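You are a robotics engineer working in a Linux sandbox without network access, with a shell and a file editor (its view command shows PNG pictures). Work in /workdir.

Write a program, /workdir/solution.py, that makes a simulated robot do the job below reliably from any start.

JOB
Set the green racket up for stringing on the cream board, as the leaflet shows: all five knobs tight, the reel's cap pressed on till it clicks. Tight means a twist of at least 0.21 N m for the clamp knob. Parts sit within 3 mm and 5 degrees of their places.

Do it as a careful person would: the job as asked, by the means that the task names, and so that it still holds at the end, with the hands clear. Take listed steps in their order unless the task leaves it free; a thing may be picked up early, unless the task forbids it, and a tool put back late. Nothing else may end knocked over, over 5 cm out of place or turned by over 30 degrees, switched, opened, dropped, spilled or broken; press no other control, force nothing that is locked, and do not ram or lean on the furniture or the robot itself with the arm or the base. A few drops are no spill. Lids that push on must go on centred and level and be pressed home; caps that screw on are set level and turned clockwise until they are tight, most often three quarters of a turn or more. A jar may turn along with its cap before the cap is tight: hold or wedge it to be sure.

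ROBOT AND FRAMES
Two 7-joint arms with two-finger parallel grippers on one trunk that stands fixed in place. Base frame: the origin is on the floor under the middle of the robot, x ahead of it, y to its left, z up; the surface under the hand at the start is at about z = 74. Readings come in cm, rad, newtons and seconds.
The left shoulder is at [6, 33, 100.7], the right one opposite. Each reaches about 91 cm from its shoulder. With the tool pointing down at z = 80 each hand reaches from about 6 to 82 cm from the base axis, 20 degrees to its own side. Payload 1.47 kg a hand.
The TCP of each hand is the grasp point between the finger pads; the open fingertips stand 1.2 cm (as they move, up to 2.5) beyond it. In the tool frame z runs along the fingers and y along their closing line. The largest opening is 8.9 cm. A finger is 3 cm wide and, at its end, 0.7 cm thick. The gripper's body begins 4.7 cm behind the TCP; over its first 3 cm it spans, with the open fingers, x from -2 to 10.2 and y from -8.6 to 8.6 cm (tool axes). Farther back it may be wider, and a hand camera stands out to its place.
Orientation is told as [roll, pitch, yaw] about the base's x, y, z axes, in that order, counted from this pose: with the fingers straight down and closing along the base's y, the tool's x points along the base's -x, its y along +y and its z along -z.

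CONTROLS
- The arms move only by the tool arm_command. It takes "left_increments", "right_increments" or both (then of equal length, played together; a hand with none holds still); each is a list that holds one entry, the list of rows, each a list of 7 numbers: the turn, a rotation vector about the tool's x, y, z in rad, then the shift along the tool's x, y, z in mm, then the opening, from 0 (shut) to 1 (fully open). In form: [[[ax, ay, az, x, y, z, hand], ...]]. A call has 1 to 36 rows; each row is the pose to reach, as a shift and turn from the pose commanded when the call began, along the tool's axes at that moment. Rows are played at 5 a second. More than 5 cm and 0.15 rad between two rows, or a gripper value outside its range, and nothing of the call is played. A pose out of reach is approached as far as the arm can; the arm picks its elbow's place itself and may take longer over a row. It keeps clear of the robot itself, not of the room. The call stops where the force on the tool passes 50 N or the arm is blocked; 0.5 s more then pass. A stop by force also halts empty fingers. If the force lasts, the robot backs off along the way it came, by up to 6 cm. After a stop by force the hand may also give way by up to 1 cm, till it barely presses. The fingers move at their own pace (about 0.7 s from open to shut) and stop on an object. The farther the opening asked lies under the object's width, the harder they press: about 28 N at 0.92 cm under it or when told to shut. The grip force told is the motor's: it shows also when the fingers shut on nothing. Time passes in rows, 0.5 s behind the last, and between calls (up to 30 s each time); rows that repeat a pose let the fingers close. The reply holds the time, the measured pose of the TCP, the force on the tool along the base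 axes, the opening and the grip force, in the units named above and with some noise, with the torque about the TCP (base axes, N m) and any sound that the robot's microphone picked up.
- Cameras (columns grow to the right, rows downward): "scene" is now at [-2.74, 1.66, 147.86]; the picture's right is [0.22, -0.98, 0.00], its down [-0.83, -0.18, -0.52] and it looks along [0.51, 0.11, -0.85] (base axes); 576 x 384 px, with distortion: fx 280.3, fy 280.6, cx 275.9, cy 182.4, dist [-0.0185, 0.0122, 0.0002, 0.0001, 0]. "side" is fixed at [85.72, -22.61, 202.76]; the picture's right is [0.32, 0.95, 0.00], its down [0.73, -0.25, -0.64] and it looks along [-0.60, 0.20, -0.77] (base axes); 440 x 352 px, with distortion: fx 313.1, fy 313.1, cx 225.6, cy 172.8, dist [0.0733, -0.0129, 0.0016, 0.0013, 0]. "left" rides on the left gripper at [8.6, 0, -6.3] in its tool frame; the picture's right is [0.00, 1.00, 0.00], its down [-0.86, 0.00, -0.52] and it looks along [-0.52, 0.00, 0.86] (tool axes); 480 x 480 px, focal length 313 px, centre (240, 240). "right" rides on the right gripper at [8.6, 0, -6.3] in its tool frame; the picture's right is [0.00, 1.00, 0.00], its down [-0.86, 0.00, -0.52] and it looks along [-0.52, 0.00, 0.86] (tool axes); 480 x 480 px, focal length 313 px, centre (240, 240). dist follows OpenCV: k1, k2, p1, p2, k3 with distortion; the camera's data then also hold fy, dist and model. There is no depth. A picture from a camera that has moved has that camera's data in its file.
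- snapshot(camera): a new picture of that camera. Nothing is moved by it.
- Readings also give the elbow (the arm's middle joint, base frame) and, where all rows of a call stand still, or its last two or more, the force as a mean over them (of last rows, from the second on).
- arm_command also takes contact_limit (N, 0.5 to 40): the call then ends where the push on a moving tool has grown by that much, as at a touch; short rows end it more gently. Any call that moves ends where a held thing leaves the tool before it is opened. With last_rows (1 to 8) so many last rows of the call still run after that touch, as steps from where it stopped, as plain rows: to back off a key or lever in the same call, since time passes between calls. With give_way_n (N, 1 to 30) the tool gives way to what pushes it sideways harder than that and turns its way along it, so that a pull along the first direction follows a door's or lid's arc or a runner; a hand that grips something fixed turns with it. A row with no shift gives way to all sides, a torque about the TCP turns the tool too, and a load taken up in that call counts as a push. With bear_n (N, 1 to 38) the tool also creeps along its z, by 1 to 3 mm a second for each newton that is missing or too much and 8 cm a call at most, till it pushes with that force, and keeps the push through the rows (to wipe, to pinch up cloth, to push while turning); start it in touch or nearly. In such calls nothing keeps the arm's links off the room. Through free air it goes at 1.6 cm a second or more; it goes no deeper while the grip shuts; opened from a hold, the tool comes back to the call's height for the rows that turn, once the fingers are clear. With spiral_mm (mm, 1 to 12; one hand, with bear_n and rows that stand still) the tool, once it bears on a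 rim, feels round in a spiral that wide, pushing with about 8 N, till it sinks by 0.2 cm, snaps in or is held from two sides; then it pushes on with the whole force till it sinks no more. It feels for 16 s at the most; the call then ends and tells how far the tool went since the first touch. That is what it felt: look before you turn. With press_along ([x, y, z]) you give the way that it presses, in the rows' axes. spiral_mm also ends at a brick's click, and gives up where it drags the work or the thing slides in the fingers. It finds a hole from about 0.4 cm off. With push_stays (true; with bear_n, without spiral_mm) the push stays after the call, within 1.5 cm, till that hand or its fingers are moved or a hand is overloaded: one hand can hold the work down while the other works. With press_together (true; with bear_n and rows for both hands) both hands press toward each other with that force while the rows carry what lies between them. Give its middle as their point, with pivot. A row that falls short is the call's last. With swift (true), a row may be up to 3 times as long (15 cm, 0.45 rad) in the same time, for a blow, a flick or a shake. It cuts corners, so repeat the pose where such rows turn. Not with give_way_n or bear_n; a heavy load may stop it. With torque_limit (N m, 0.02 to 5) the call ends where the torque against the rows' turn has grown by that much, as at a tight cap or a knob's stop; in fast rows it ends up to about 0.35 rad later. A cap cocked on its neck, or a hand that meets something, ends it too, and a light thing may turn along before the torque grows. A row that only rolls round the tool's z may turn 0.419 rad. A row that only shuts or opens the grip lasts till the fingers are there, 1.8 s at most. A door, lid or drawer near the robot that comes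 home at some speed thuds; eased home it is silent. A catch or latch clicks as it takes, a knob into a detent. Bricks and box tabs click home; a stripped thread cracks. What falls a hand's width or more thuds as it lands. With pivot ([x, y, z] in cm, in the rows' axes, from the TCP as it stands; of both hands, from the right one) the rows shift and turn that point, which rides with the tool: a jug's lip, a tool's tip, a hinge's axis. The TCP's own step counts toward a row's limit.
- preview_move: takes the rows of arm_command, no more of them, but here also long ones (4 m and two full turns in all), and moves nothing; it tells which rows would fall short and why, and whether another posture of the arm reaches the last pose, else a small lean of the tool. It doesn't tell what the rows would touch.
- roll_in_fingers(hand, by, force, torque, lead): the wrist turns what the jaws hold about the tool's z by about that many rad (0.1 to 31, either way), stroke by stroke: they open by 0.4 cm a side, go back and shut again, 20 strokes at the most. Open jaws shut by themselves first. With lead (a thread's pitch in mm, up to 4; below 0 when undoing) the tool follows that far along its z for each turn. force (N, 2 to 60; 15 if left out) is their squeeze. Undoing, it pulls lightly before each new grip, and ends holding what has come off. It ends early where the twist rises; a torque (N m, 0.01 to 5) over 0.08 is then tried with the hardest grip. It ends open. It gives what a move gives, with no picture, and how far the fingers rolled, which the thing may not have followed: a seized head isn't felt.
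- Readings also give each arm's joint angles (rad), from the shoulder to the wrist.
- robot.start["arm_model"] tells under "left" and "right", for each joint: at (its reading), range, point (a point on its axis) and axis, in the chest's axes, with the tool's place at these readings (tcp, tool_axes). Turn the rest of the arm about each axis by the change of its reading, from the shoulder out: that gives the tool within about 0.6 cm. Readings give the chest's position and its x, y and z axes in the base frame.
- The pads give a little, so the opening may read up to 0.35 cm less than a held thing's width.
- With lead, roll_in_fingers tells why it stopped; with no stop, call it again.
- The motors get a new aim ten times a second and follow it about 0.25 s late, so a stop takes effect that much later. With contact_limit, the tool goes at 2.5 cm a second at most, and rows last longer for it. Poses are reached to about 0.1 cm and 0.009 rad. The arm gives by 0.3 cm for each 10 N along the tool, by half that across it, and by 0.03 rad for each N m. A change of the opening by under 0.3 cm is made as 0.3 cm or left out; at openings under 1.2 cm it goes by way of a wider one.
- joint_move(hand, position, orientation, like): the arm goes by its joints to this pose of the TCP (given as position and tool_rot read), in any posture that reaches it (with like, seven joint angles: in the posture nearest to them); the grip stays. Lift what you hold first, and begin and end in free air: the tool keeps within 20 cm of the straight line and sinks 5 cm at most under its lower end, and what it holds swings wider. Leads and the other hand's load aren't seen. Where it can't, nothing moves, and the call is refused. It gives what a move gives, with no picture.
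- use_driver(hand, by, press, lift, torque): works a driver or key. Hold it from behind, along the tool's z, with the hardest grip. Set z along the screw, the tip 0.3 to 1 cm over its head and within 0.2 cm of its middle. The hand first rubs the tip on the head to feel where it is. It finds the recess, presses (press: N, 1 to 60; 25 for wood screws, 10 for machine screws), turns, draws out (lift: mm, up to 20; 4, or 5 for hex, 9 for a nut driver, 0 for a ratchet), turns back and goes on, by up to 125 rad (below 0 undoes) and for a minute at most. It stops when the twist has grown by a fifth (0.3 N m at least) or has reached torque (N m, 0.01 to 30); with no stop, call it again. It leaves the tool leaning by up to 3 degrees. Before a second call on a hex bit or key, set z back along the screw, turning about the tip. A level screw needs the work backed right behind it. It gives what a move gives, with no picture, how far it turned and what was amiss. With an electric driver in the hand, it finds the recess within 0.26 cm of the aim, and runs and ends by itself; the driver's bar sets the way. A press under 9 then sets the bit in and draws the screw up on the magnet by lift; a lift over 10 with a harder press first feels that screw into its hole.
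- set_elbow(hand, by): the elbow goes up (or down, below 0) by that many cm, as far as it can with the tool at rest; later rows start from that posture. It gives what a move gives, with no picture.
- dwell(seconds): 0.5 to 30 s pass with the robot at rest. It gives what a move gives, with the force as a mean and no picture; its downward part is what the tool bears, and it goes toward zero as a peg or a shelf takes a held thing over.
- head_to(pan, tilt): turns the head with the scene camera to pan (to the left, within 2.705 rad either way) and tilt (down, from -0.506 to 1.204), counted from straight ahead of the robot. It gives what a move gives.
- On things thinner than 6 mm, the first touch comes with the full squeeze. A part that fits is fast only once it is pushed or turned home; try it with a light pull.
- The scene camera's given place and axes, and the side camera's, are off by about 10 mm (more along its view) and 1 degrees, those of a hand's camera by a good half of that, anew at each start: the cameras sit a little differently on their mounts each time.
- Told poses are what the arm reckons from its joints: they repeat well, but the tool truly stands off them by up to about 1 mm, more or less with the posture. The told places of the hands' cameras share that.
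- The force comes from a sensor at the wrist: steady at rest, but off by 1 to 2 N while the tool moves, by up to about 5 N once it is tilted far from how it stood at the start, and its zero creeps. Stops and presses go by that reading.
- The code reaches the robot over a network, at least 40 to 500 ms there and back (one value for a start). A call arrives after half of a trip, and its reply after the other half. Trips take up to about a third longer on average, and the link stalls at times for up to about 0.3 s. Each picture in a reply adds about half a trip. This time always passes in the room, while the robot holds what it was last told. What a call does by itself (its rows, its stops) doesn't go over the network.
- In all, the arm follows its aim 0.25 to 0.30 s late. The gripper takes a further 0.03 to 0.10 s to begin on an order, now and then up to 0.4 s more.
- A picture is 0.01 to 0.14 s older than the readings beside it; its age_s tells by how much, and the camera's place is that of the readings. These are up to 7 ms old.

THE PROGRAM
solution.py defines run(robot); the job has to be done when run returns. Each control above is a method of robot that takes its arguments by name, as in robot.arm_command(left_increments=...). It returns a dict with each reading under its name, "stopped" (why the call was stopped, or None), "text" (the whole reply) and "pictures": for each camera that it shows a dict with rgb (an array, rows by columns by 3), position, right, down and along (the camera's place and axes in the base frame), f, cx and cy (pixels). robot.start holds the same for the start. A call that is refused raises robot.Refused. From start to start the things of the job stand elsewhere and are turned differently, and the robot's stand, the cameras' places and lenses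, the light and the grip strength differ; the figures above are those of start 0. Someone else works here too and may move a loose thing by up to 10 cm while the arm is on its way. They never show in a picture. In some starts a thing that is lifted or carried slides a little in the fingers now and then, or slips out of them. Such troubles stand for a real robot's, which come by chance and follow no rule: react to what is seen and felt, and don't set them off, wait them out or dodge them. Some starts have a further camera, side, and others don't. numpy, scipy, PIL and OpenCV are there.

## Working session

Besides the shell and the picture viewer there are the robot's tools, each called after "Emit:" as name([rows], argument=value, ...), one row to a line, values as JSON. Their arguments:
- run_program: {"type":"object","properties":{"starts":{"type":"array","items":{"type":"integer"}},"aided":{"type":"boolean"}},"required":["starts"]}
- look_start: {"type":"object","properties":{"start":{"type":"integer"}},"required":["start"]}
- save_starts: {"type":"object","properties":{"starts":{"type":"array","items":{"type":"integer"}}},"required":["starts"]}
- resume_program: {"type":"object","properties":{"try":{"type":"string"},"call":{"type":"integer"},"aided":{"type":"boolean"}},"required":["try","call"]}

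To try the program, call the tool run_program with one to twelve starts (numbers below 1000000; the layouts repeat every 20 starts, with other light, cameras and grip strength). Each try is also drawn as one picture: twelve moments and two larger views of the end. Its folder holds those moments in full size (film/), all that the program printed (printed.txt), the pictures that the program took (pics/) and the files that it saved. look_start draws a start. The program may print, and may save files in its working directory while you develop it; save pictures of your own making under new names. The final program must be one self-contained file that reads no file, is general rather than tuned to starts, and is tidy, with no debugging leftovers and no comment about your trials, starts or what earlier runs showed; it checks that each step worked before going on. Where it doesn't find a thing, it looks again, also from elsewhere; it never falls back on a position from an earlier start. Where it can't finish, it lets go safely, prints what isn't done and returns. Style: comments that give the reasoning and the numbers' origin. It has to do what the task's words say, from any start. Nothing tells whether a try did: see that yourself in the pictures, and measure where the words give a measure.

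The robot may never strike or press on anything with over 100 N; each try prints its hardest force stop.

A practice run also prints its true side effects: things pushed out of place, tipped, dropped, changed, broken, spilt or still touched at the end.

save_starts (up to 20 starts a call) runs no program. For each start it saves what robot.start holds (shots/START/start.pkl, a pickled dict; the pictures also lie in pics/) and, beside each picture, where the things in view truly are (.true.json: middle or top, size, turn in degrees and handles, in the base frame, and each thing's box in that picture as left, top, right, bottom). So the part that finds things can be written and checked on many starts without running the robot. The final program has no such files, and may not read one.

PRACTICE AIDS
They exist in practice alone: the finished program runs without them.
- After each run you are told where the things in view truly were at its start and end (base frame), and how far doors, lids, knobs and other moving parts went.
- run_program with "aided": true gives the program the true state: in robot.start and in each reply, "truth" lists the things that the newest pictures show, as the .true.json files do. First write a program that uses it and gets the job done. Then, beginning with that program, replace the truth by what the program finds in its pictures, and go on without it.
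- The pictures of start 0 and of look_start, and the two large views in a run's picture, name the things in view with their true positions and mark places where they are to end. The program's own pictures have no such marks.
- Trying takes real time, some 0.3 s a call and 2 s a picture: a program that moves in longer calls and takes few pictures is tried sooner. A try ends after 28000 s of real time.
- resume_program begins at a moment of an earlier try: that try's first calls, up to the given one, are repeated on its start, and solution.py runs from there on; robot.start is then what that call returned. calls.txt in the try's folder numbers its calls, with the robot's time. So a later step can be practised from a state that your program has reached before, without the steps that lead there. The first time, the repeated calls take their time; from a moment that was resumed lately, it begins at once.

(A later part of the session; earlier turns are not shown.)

View /workdir/v/a.png

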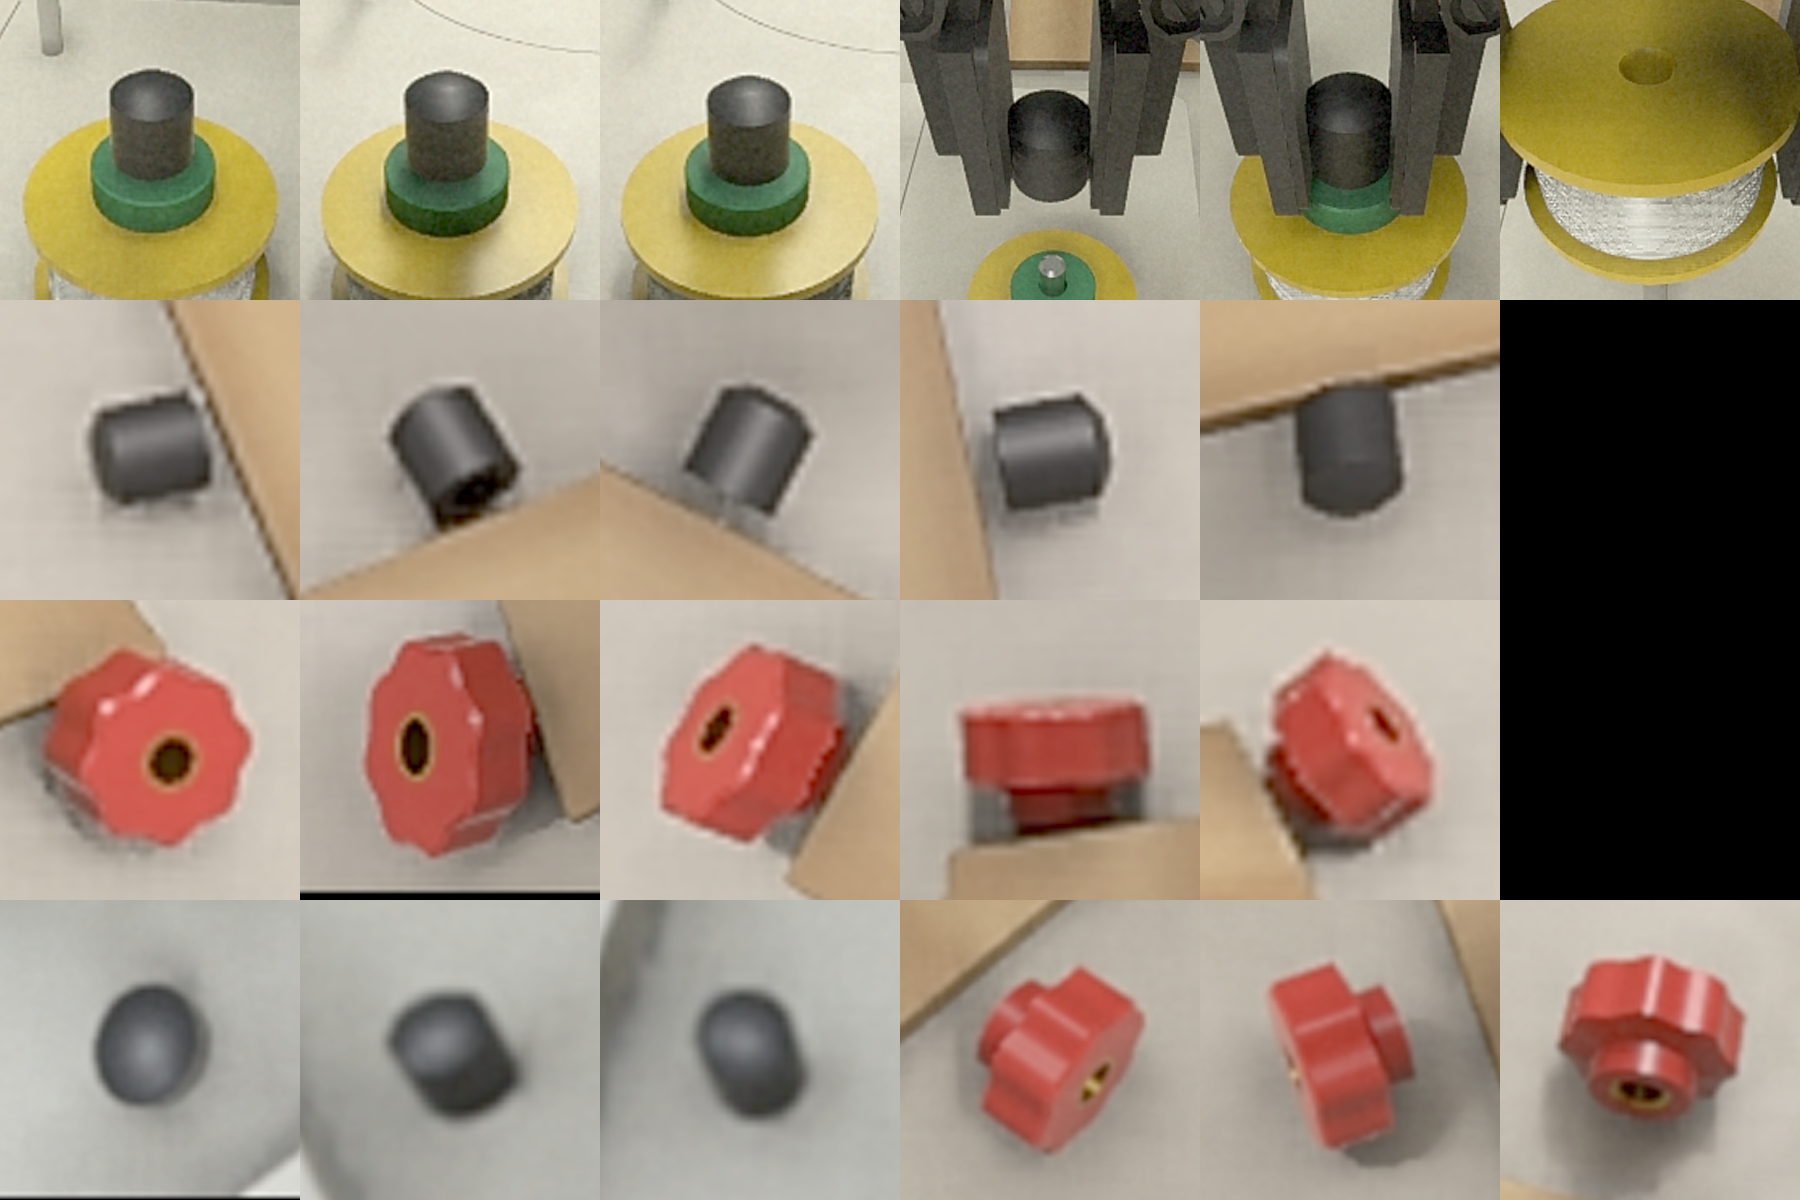

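```bash
cd /workdir && ls && wc -l src/* dev_*.py dl.py && cat src/10_base.py src/15_view.py
```

```text
build.py
cal0.pkl
cal1.pkl
crop.py
dev_collect.py
dev_phys.py
dev_x.py
dl.py
ex0.py
ex1.py
ex2.py
g1.py
g2.py
g3.py
g4.py
g5.py
g6.py
g7.py
geo.py
kin.py
lib.py
mont.py
pics
runs
shots
solution.py
src
start0
t1.py
tr.py
tr.txt
truth.pkl
v
   93 src/10_base.py
   90 src/15_view.py
  185 src/20_arm.py
  101 src/30_board.py
   60 dev_collect.py
   73 dev_phys.py
    9 dev_x.py
   21 dl.py
  632 total
"""Sets the racket up for stringing on the board, in the order of the leaflet.

Lengths are in cm and angles in rad. A pose is a 4 x 4 matrix into the base frame. All seeing is
done with the two hand cameras: each is first calibrated on the outline printed on the board, and
the parts are then found by fitting their shapes to the edges in several pictures.
"""
import functools
import itertools

import cv2
import numpy as np
from scipy.optimize import least_squares
from scipy.spatial.transform import Rotation

UP = np.array([0.0, 0.0, 1.0])


class Trouble(Exception):
    """A step did not work as planned; the caller may look again and repeat it."""


# ---------------------------------------------------------------------------------- poses

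def shift(x=0.0, y=0.0, z=0.0):
    pose = np.eye(4)
    pose[:3, 3] = x, y, z
    return pose


def turn(x=0.0, y=0.0, z=0.0):
    """The pose that turns by this rotation vector."""
    pose = np.eye(4)
    pose[:3, :3] = cv2.Rodrigues(np.array([x, y, z], float))[0]
    return pose


def inverse(pose):
    return np.linalg.inv(pose)


def apply(pose, points):
    return np.asarray(points, float) @ pose[:3, :3].T + pose[:3, 3]


def rotation_vector(pose):
    return Rotation.from_matrix(pose[:3, :3]).as_rotvec()


def placed(pose, point):
    """The same orientation at another place."""
    result = pose.copy()
    result[:3, 3] = point
    return result


def raised(pose, height):
    return shift(z=height) @ pose


def gap(first, second):
    """The distance and the angle between two poses."""
    between = inverse(first) @ second
    return np.linalg.norm(between[:3, 3]), np.linalg.norm(rotation_vector(between))


def blend(first, second, share):
    between = inverse(first) @ second
    return first @ shift(*(between[:3, 3] * share)) @ turn(*(rotation_vector(between) * share))


def tilt(pose):
    return np.arccos(np.clip(pose[2, 2], -1, 1))


def heading(vector):
    return np.arctan2(vector[1], vector[0])


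def wrap(angle):
    return (angle + np.pi) % (2 * np.pi) - np.pi


def unit(vectors):
    return vectors / np.maximum(np.linalg.norm(vectors, axis=-1, keepdims=True), 1e-9)


def grid(*axes):
    """All combinations of the values along these axes, one in each row."""
    return np.stack(np.meshgrid(*axes, indexing="ij"), -1).reshape(-1, len(axes))


def span(low, high, step):
    return np.linspace(low, high, int(np.ceil(abs(high - low) / step - 1e-6)) + 1)


# --------------------------------------------------------------------------- the cameras

# From the data sheet: the camera sits beside the fingers and leans 0.5437 towards them.
CAMERA_MOUNT = shift(8.6, 0, -6.3) @ turn(y=-0.5437) @ turn(z=np.pi / 2)


def sample(image, pixels):
    """The image's values at these (column, row) positions, which may have any shape."""
    shape = pixels.shape[:-1]
    flat = pixels.reshape(-1, 2).astype(np.float32)
    count, width = len(flat), 1024          # remap takes no more than 32767 in a row or column
    flat = np.vstack([flat, np.zeros((width - count % width, 2), np.float32)]).reshape(-1, width, 2)
    values = cv2.remap(image, flat, None, cv2.INTER_LINEAR)
    return values.reshape(-1, *image.shape[2:])[:count].reshape(shape + image.shape[2:])


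def grown(mask, pixels):
    disc = cv2.getStructuringElement(cv2.MORPH_ELLIPSE, (2 * pixels + 1,) * 2)
    return cv2.dilate(mask.astype(np.uint8), disc) > 0


class View:
    """A picture of a hand camera, and where it was taken from."""

    def __init__(self, arm, picture):
        self.rgb, self.focal = picture["rgb"], picture["f"]
        self.centre = np.array([picture["cx"], picture["cy"]]) - 0.5    # to pixel indices
        # The picture's axes are told more finely than the tool's angles. The place is taken from
        # the TCP's reading, so that what is seen lies in the frame in which the arm is steered.
        told = np.eye(4)
        axes = np.transpose([picture["right"], picture["down"], picture["along"]])
        told[:3, :3] = Rotation.from_matrix(axes).as_matrix()
        self.tool = placed(told @ inverse(CAMERA_MOUNT), arm.pose[:3, 3])
        self.camera = self.tool @ arm.mount
        self.opening = min(arm.width, FULL_OPENING)

    @property
    def eye(self):
        return self.camera[:3, 3]

    def project(self, points):
        local = (points - self.eye) @ self.camera[:3, :3]
        return local[..., :2] / np.maximum(local[..., 2:], 1e-3) * self.focal + self.centre

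    def rays(self, pixels):
        flat = (np.asarray(pixels, float) - self.centre) / self.focal
        return unit(np.concatenate([flat, np.ones_like(flat[..., :1])], -1) @ self.camera[:3, :3].T)

    def on_level(self, pixels, height):
        rays = self.rays(pixels)
        return self.eye + rays * (height - self.eye[2]) / np.minimum(rays[..., 2:], -1e-3)

    def across(self, points, tangents):
        """The pixels of points on an edge, and the edge's normals in the picture."""
        pixels = self.project(points)
        along = unit(self.project(points + 1e-3 * tangents) - pixels)
        return pixels, along[:, ::-1] * (1, -1)

    def free(self):
        """1 where the picture shows the room, 0 at its border and on the camera's own fingers."""
        mask = np.zeros(self.rgb.shape[:2], np.uint8)
        for low, high, _ in hand_blocks(self.opening)[:8]:
            corners = self.project(apply(self.tool, grid(*zip(low, high))))
            cv2.fillConvexPoly(mask, cv2.convexHull(np.clip(corners, -4e3, 4e3).astype(np.int32)), 1)
        mask[[0, -1]] = mask[:, [0, -1]] = 1
        return (~grown(mask, 5)).astype(np.float32)

    def balanced(self):
        """The colours as shares of those of the table and the board, which fill most of any
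        picture. This takes out the exposure and the colour cast."""
        colours = cv2.GaussianBlur(self.rgb, (0, 0), 0.7).astype(np.float32)
        some = colours[::4, ::4][self.free[::4, ::4] > 0]
        pale = some[some.min(1) >= np.percentile(some.min(1), 65)]
        return colours / np.maximum(np.median(pale, axis=0), 1)

    def hsv(self):
        return cv2.cvtColor(self.balanced, cv2.COLOR_RGB2HSV)

    def print_lines(self):
        """How much darker than its surroundings a pixel is, within pale areas only."""
        grey = np.log(self.rgb.astype(np.float32).mean(2) + 8)
        ridges = cv2.GaussianBlur(grey, (0, 0), 3) - cv2.GaussianBlur(grey, (0, 0), 0.7)
        smooth = cv2.medianBlur(self.hsv, 5)
        return ridges * self.free * ~grown((smooth[..., 1] > 0.25) | (smooth[..., 2] < 0.35), 4)
```

```bash
cd /workdir && cat src/20_arm.py src/30_board.py
```

```text
# ------------------------------------------------------------------------------- the arms

FULL_OPENING = 8.9
POINTING_DOWN = np.diag([-1.0, 1.0, -1.0, 1.0])     # the tool's pose at roll = pitch = yaw = 0
ROW_SHIFT, ROW_TURN, MOST_ROWS = 4.5, 0.14, 36      # a little under the limits of arm_command


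def tip_reach(opening):
    """How far the fingertips stand beyond the TCP: they swing on parallel links 5.5 long."""
    return np.sqrt(5.5 ** 2 - (opening / 2 - 0.9) ** 2) - 2.97


def hand_blocks(opening):
    """The hand as boxes (low corner, high corner) in the tool frame, with the spacing at which
    each is sampled. The sizes are from the data sheet and from pictures of the other hand."""
    inner, tip = opening / 2, tip_reach(opening)
    knuckle = min(inner + 5.0, 8.7)
    finger = [((-1.5, inner, tip - 1.0), (1.5, inner + 0.7, tip), 0.25),
              ((-1.5, inner, tip - 4.0), (1.5, inner + 1.35, tip - 1.0), 0.35),
              ((-1.5, inner, -4.7), (1.5, inner + 2.6, tip - 4.0), 0.6),
              ((-1.5, inner + 2.6, -7.5), (1.5, knuckle, tip - 5.2), 0.8)]
    other = [((a[0], -b[1], a[2]), (b[0], -a[1], b[2]), step) for a, b, step in finger]
    return finger + other + [
        ((-2.8, -5.3, -7.7), (2.8, 5.3, -4.7), 0.8),        # palm
        ((-3.8, -5.3, -15.0), (3.8, 5.3, -7.7), 1.0),       # motor
        ((-5.9, -2.5, -12.0), (-3.3, 2.5, -8.2), 0.8),      # plug box
        ((7.8, -2.3, -9.7), (11.0, 2.3, -5.6), 0.8),        # camera
        ((-4.8, -4.8, -26.0), (4.8, 4.8, -15.0), 2.0)]      # wrist


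def box_surface(low, high, step):
    points = grid(*(span(a, b, step) for a, b in zip(low, high)))
    return points[(np.isclose(points, low) | np.isclose(points, high)).any(1)]


@functools.lru_cache(maxsize=None)
def hand_points(opening):
    return np.vstack([box_surface(*block) for block in hand_blocks(opening)])


@functools.lru_cache(maxsize=None)
def hand_corners(opening):
    return np.vstack([grid(*zip(low, high)) for low, high, _ in hand_blocks(opening)])


class Link:
    """The robot with its newest readings."""

    def __init__(self, robot):
        self.robot, self.readings = robot, robot.start

    def call(self, control, **arguments):
        try:
            self.readings = getattr(self.robot, control)(**arguments)
        except self.robot.Refused as refusal:
            raise Trouble(f"{control} was refused: {refusal}") from refusal
        return self.readings


class Arm:
    def __init__(self, link, side):
        self.link, self.side = link, side
        start = link.robot.start
        model, chest = start["arm_model"][side], np.eye(4)
        chest[:3, :3], chest[:3, 3] = np.transpose(start["chest axes"]), start["chest position"]
        self.pivots = apply(chest, model["point"])
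        self.axes = unit(np.array(model["axis"]) @ chest[:3, :3].T)
        self.known_joints, self.limits = np.array(model["at"]), np.array(model["range"])
        self.known_pose = shift(*apply(chest, model["tcp"]))
        self.known_pose[:3, :3] = Rotation.from_matrix(
            chest[:3, :3] @ np.transpose(model["tool_axes"])).as_matrix()
        self.shoulder = self.pivots[0]
        self.opening = FULL_OPENING     # as last asked for
        self.mount = CAMERA_MOUNT       # the camera in the tool frame
        self.board = None               # the board's pose as this arm reckons it

    def reading(self, name):
        return np.array(self.link.readings[f"{self.side}_{name}"])

    @property
    def pose(self):
        pose = shift(*self.reading("position"))
        pose[:3, :3] = Rotation.from_euler("xyz", self.reading("tool_rot")).as_matrix()
        return pose @ POINTING_DOWN

    @property
    def width(self):
        return float(self.reading("grip_width"))

    def forward(self, joints):
        """The tool's pose at these joint angles, with a point and the direction of each axis."""
        chain, pivots, axes = np.eye(4), [], []
        for pivot, axis, angle in zip(self.pivots, self.axes, joints - self.known_joints):
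            pivots.append(apply(chain, pivot))
            axes.append(chain[:3, :3] @ axis)
            step = turn(*(axis * angle))
            step[:3, 3] = pivot - step[:3, :3] @ pivot
            chain = chain @ step
        return chain @ self.known_pose, np.array(pivots), np.array(axes)

    def posture(self, pose):
        """Joint angles for a pose, or None where it is not comfortably in reach.

        The third joint is kept at zero: the elbow then stands above the line from shoulder to
        wrist, clear of the table and of the other arm."""
        wrist = apply(pose, (0, 0, -24.7)) - self.shoulder      # the tool is 24.7 from the wrist
        if not 19.5 < np.linalg.norm(wrist) < 72.0:             # links of 64.9 and 7.6, less a margin
            return None
        joints = np.array([self.axes[0, 2] * heading(wrist), 0.2, 0, 1.6, 0, 1.3, 0])
        now, _, axes = self.forward(joints)
        joints[6] = np.arctan2(np.cross(now[:3, 0], pose[:3, 0]) @ axes[6], now[:3, 0] @ pose[:3, 0])
        free = [0, 1, 3, 4, 5, 6]
        for _ in range(20):
            now, pivots, axes = self.forward(joints)
            error = np.r_[pose[:3, 3] - now[:3, 3], 20 * rotation_vector(pose @ inverse(now))]
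            if np.linalg.norm(error) < 0.03:
                joints[6] = wrap(joints[6])
                inside = (joints > self.limits[:, 0] + 0.12) & (joints < self.limits[:, 1] - 0.12)
                # The elbow is straight at 0.4 and the wrist at 0: both are singular there.
                return joints if inside.all() and joints[3] > 0.72 and joints[5] > 0.3 else None
            slope = np.c_[np.cross(axes, now[:3, 3] - pivots), 20 * axes][free]
            step = np.linalg.solve(slope @ slope.T + 0.3 * np.eye(6), slope @ error)
            joints[free] += step * min(1.0, 0.5 / np.abs(step).max())
        return None

    def play(self, poses, openings=None, **options):
        """Plays rows that lead through these poses, and returns the reply."""
        back = inverse(self.pose)
        openings = [self.opening] * len(poses) if openings is None else openings
        rows = [[*map(float, rotation_vector(back @ pose)), *map(float, 10 * (back @ pose)[:3, 3]),
                 float(min(opening / FULL_OPENING, 1.0))] for pose, opening in zip(poses, openings)]
        self.opening = openings[-1]
        return self.link.call("arm_command", **{f"{self.side}_increments": [rows]}, **options)

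    def line(self, goal, step=ROW_SHIFT, **options):
        """Moves straight towards the goal. Tells whether something stopped the move."""
        start = self.pose
        distance, angle = gap(start, goal)
        count = int(max(min(distance / step, MOST_ROWS - 1), angle / ROW_TURN)) + 1
        poses = [blend(start, goal, (i + 1) / count) for i in range(count)]
        return self.play(poses, **options)["stopped"] is not None

    def glide(self, goal, step=ROW_SHIFT):
        """A straight move through free air, which has to arrive."""
        if gap(self.pose, goal)[0] < 0.15 and gap(self.pose, goal)[1] < 0.01:
            return
        for _ in range(2):
            if self.line(goal, step):
                break
            distance, angle = gap(self.pose, goal)
            if distance < 0.5 and angle < 0.03:
                return
        raise Trouble(f"the {self.side} arm was held up on its way")

    def settle(self, goal, within=0.04):
        """Friction in the joints leaves the tool up to 1 mm short: small steps take that out."""
        self.glide(goal)
        for _ in range(4):
            error = goal[:3, 3] - self.pose[:3, 3]
            if np.hypot(*error[:2]) < within and abs(error[2]) < 2 * within:
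                return
            self.line(goal)

    def swing(self, goal, joints):
        """A move by the joints, which also puts the elbow back in its place."""
        angles = Rotation.from_matrix((goal @ POINTING_DOWN)[:3, :3]).as_euler("xyz")
        reply = self.link.call("joint_move", hand=self.side, position=goal[:3, 3].tolist(),
                               orientation=angles.tolist(), like=joints.tolist())
        distance, angle = gap(self.pose, goal)
        if reply["stopped"] or distance > 1.0 or angle > 0.05:
            raise Trouble(f"the {self.side} arm was held up on its way")

    def set_fingers(self, opening):
        """The first row lasts till the fingers are there; the second lets the grip firm up."""
        self.play([self.pose] * 2, [opening] * 2)

    def rest(self):
        """Stands still for a moment, after which force and torque read true."""
        self.link.call("dwell", seconds=0.5)

    def picture(self):
        self.rest()
        return View(self, self.link.robot.snapshot(camera=self.side)["pictures"][self.side])


# ------------------------------------------------------------------------------ the board
# All sizes of the board and the parts were measured in calibrated pictures from several sides.
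# The board's frame has its origin on its top, in the middle of the printed outline of the racket's
# head; y points along the printed line of the shaft.

TABLE_ABOUT = 74.0          # from the robot's description; the fit to the board refines it
BOARD_THICKNESS = 2.1
BOARD_EXTENT = (-13.5, -14.3), (13.5, 36.7)
HEAD_STUDS = [(10.4, 6.82), (10.4, -6.82), (-10.4, 6.82), (-10.4, -6.82)]
CLAMP_STUD, GUIDE_STUD, SPINDLE = (2.2, 32.25), (-2.2, 32.25), (7.2, 22.25)
STUD_TOPS = {**dict.fromkeys(HEAD_STUDS + [CLAMP_STUD], 6.5), GUIDE_STUD: 5.8, SPINDLE: 5.15}
STUD_RADIUS = 0.4


def head_outline(angles, grow=0.0):
    """The racket's head, and its outline on the board: a superellipse."""
    cos, sin = np.cos(angles), np.sin(angles)
    radius = (np.abs(cos / (10.5 + grow)) ** 2.124 + np.abs(sin / (11.955 + grow)) ** 2.124) ** (-1 / 2.124)
    return np.c_[radius * cos, radius * sin, np.zeros_like(angles)]


def printed_lines():
    """Points on the board's print, with their tangents."""
    angles = np.linspace(0, 2 * np.pi, 180, endpoint=False)
    shaft = grid([0.0], span(13, 35, 0.45), [0.0])
    return (np.vstack([head_outline(angles), shaft]),
            np.vstack([unit(head_outline(angles + 1e-3) - head_outline(angles)), 0 * shaft + (0, 1, 0)]))


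PRINT, PRINT_TANGENTS = printed_lines()


def spot_board(view, height):
    """The pose at which the print best matches the thin dark lines of one picture."""
    step, xs, ys = 0.2, span(5, 100, 0.2), span(-60, 80, 0.2)
    level = grid(xs, ys, [height]).reshape(len(xs), len(ys), 3)
    lines = sample(grown(view.print_lines > 0.035, 1).astype(np.float32), view.project(level))
    lines = grown((lines > 0.5) & (unit(view.eye - level)[..., 2] > 0.5), 1).astype(np.float32)
    # Only lone lines count, so that the leaflet's print and the strings do not match.
    lines = cv2.GaussianBlur(lines, (0, 0), 1) - cv2.GaussianBlur(lines, (0, 0), 8)
    best = -1, None
    for yaw in span(-0.6, 0.6, 0.03):
        cells = np.round(apply(turn(z=yaw), PRINT)[:, :2] / step).astype(int)
        low = cells.min(0)
        stencil = np.zeros(np.ptp(cells, axis=0) + 1, np.float32)
        stencil[tuple((cells - low).T)] = 1
        match = cv2.filter2D(lines, -1, stencil, anchor=(int(-low[1]), int(-low[0])),
                             borderType=cv2.BORDER_CONSTANT)
        row, column = np.unravel_index(match.argmax(), match.shape)
        if match[row, column] > best[0]:
            best = match[row, column], shift(xs[row], ys[column], height) @ turn(z=yaw)
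    return best[1]


def match_print(view, board, radius):
    """Looks across each printed line, `radius` pixels each way, for its darkest place.
    Gives which points were found, their normals and pixels, and the share of the print they are."""
    pixels, normals = view.across(apply(board, PRINT), PRINT_TANGENTS @ board[:3, :3].T)
    offsets = span(-radius, radius, 0.25)
    probes = pixels[:, None] + normals[:, None] * offsets[:, None]
    along = normals[:, None, ::-1] * (1, -1)
    depth = np.mean([sample(view.print_lines, probes + k * along) for k in range(-2, 3)], axis=0)
    peak = offsets[depth.argmax(1)]
    found = (depth.max(1) > 0.025) & (np.abs(peak) < radius) & (sample(view.free, pixels) > 0.9)
    weights = np.maximum(depth - 0.5 * depth.max(1)[:, None], 0) * (np.abs(offsets - peak[:, None]) < 1.6)
    middle = weights @ offsets / (weights.sum(1) + 1e-9)
    return found, normals[found], (pixels + normals * middle[:, None])[found]


def fit_board(views, board, mount, free_mount):
    """Fits the board's pose, and if asked the camera's mount, to the print in these pictures.
    Gives both, and the share of the print that lies where the fit says, averaged over them."""
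    def unpack(values):
        return (board @ shift(*values[:3]) @ turn(z=values[3]),
                mount @ shift(*values[4:7]) @ turn(*values[7:10]))

    def misfit(values):
        pose, seat = unpack(values)
        points, errors = apply(pose, PRINT), []
        for view, offset, (found, normals, pixels) in zip(views, values[10:].reshape(-1, 3), matches):
            view.camera = shift(*offset) @ view.tool @ seat
            errors.append(((view.project(points[found]) - pixels) * normals).sum(1))
        return np.concatenate(errors + [values * stiffness])

    # The mount is told to about 0.6 and 0.01; each reading of the arm is good to about 0.03.
    stiffness = np.r_[0.1, 0.1, 0.1 if free_mount else 30, 1,
                      np.repeat([0.2, 5], 3) * (1 if free_mount else 1e4), [10] * 3 * len(views)]
    values = np.zeros(len(stiffness))
    for radius in (24, 16, 8, 4, 2, 2):
        pose, seat = unpack(values)
        for view, offset in zip(views, values[10:].reshape(-1, 3)):
            view.camera = shift(*offset) @ view.tool @ seat
        matches = [match_print(view, pose, radius) for view in views]
        values = least_squares(misfit, values, loss="cauchy" if radius > 4 else "soft_l1",
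                               f_scale=radius / 6, x_scale="jac", max_nfev=15).x
    pose, seat = unpack(values)
    for view in views:
        view.camera = view.tool @ seat
    return pose, seat, np.mean([found.mean() for found, _, _ in matches])
```

```bash
cd /workdir && cat dev_collect.py dl.py build.py mont.py
```

```text
import os, pickle, sys, time
LOG=open('log.txt','w')
def log(*a): print(*a,file=LOG,flush=True)
def viewpoint(target, distance, azimuth, slant):
    tool = turn(z=azimuth + np.pi) @ turn(y=0.40 - slant) @ POINTING_DOWN
    eye = np.add(target, distance * np.array([np.sin(slant) * np.cos(azimuth), np.sin(slant) * np.sin(azimuth), np.cos(slant)]))
    return placed(tool, eye - tool[:3, :3] @ CAMERA_MOUNT[:3, 3])
class D:
    def __init__(s,robot):
        s.link=Link(robot); s.A={h:Arm(s.link,h) for h in('left','right')}; s.board=None; s.P={}; s.truth=[]
    def low(s,arm,T): return apply(T,hand_corners(round(arm.opening,1)))[:,2].min()
    def ok(s,arm,T):
        if arm.posture(T) is None: return False
        P=apply(T,hand_corners(8.9))
        if s.board is not None:
            Q=apply(inverse(s.board),P)
            if ((Q[:,0]>28)&(Q[:,1]>-14)&(Q[:,1]<42)).any(): return False
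        return np.hypot(P[:,0]-6,abs(P[:,1])-33).min()>10
    def travel(s,arm,T,safe=87):
        if s.low(arm,arm.pose)<safe-.5: arm.glide(raised(arm.pose,safe-s.low(arm,arm.pose)))
        U=raised(T,max(0,safe-s.low(arm,T))); q=arm.posture(U)
        if q is None: raise Trouble('reach')
        q0=arm.reading('joint angles'); z=min(s.low(arm,arm.forward(q0+(q-q0)*k)[0]) for k in span(0,1,.1))
        if z<safe-2: log('dip',round(z,1))
        arm.swing(U,q); arm.glide(T)
    def park(s,h): s.travel(s.A[h],shift(28,58 if h=='left' else -58,105)@turn(z=np.pi)@POINTING_DOWN)
    def snap(s,arm,name):
        v=arm.picture(); s.P[name]=dict(rgb=v.rgb,tool=v.tool,opening=v.opening,side=arm.side); s.truth+=s.link.readings.get('truth') or []; return v
    def around(s,arm,target,distance,turns,slants,name):
        radial=heading(np.subtract(target,arm.shoulder)); plan=[]
        for a,sl in zip(turns,slants):
            for da,k in itertools.product((0,.3,-.3),(1,.6,.3)):
                T=viewpoint(target,distance,radial+a+da,sl*k)
                if s.ok(arm,T): plan.append(T); break
            else: log('no view',name,a)
        plan.sort(key=lambda T:arm.posture(T)[6],reverse=bool(arm.reading('joint angles')[6]>0)); V=[]
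        for i,T in enumerate(plan):
            try: s.travel(arm,T); V.append(s.snap(arm,f'{name}{i}'))
            except Trouble as e: log(name,e,T[:3,3].round(1),arm.pose[:3,3].round(1))
        return V
    def save(s): pickle.dump(dict(P=s.P,truth=s.truth,board=s.boards,mount={h:a.mount for h,a in s.A.items()}),open('D.pkl','wb'))
    def calibrate(s,h):
        a=s.A[h]; V=s.around(a,s.board[:3,3],29,(-2.6,-1.6,-.5,.5,1.6,2.6),(.65,0,.6,0,.65,.1),h[0]+'b')
        s.board,a.mount,sh=fit_board(V,s.board,a.mount,True); s.boards[h]=s.board
        d=inverse(CAMERA_MOUNT)@a.mount; log(h,len(V),s.board[:3,3].round(3),round(heading(s.board[:3,0]),4),d[:3,3].round(2),rotation_vector(d).round(3),round(sh,2),s.link.readings['clock'])
    def first(s):
        s.boards={}; s.park('right'); a=s.A['left']; s.travel(a,viewpoint((47,9,76),42,-.5,-.1)); v=s.snap(a,'first')
        s.board,_,sh=fit_board([v],spot_board(v,76.1),a.mount,False); log('first',s.board[:3,3].round(2),round(sh,2))
def collect(robot):
    d=D(robot); d.first(); SL=(.5,.5,.05,.5,.5); TU=(-2.4,-.9,0,.9,2.4)
    for h,c in (('left',(6,50,-1)),('right',(-1,-34,-1))):
        a=d.A[h]; d.calibrate(h); d.around(a,apply(d.board,c),36,TU,SL,h[0]+'s')
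        d.around(a,apply(d.board,(19.5,-20 if h=='right' else 12,1)),32,(-2.3,0,2.3),(.55,.0,.55),h[0]+'r')
        seen=[]
        for t in list(d.truth):
            if 'board' in t['name'] or 'racket' in t['name'] or (t['centre'][1]>d.board[1,3])!=(h=='left') or any(np.linalg.norm(np.subtract(t['centre'],c))<1 for c in seen): continue
            if t['tilt']>5 or ('post' in t['name'] and t['centre'][2]<76.5):
                seen.append(t['centre']); d.around(a,t['centre'],21,(-2.1,0,2.1),(.5,.4,.5),f'{h[0]}c{len(seen)}_')
        d.park(h); d.save()
    print('done',d.link.readings['clock'])
from lib import *
import pickle,time,glob
np.set_printoptions(precision=2,suppress=True,linewidth=170)
TR=pickle.load(open('/workdir/truth.pkl','rb'))
def mkview(p,mount):
    v=View.__new__(View); v.rgb=p['rgb']; v.focal=313.4; v.centre=np.array([239.5,239.5]); v.tool=p['tool']; v.camera=v.tool@mount; v.opening=p['opening']; return v
def load(run):
    D=pickle.load(open(f'/workdir/runs/{run}/D.pkl','rb')); D['V']={n:mkview(p,D['mount'][p['side']]) for n,p in D['P'].items()}; return D
def show(ims,cols,sc=1):
    ims=[np.ascontiguousarray(i) for i in ims]
    if sc!=1: ims=[cv2.resize(i,None,fx=sc,fy=sc,interpolation=cv2.INTER_AREA if sc<1 else cv2.INTER_CUBIC) for i in ims]
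    while len(ims)%cols: ims.append(ims[0]*0)
    cv2.imwrite('/workdir/v/a.png',np.vstack([np.hstack(ims[i:i+cols]) for i in range(0,len(ims),cols)])[...,::-1])
def grey(a,k=1): return np.repeat(np.clip(a*k*255,0,255).astype(np.uint8)[...,None],3,2)
def crop(v,p,half,size=240,pts=None,up=True):
    p=np.array(p,float); c=v.project(p); k=half*v.focal/((p-v.eye)@v.camera[:3,2]); s=size/(2*k)
    M=np.array([[s,0,size/2-s*c[0]],[0,s,size/2-s*c[1]]]); im=cv2.warpAffine(v.rgb,M,(size,size),flags=cv2.INTER_CUBIC)
    if up is not True: im=(255*(im/255.)**up).astype(np.uint8)
    if pts is not None:
        for u in v.project(pts)@M[:,:2].T+M[:,2]: cv2.circle(im,(int(u[0]*4),int(u[1]*4)),3,(255,0,255),-1,cv2.LINE_AA,2)
    return im[::-1,::-1]
import glob,sys
# build.py [dev files...]: concatenates src/ (and development add-ons) into solution.py
s=''.join(open(f).read() for f in sorted(glob.glob('src/*.py')))
open('lib.py','w').write(s)
for f in sys.argv[1:]: s+='\n\n'+open(f).read()
open('solution.py','w').write(s); compile(s,'solution.py','exec')
import sys,pickle,numpy as np,cv2,glob
# usage: mont.py run cols scale names...   (prefix* allowed)
run,cols,sc=sys.argv[1],int(sys.argv[2]),float(sys.argv[3])
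P=pickle.load(open(f'runs/{run}/D.pkl','rb'))['P']
names=[n for a in sys.argv[4:] for n in P if n.startswith(a)] or list(P)
ims=[]
for n in names:
    im=P[n]['rgb'][::-1,::-1,::-1].copy()
    im=cv2.resize(im,None,fx=sc,fy=sc,interpolation=cv2.INTER_AREA if sc<1 else cv2.INTER_CUBIC)
    cv2.putText(im,n,(5,im.shape[0]-8),0,0.6,(0,255,255),1); ims.append(im)
while len(ims)%cols: ims.append(ims[0]*0)
cv2.imwrite('v/a.png',np.vstack([np.hstack(ims[i:i+cols]) for i in range(0,len(ims),cols)]))
```

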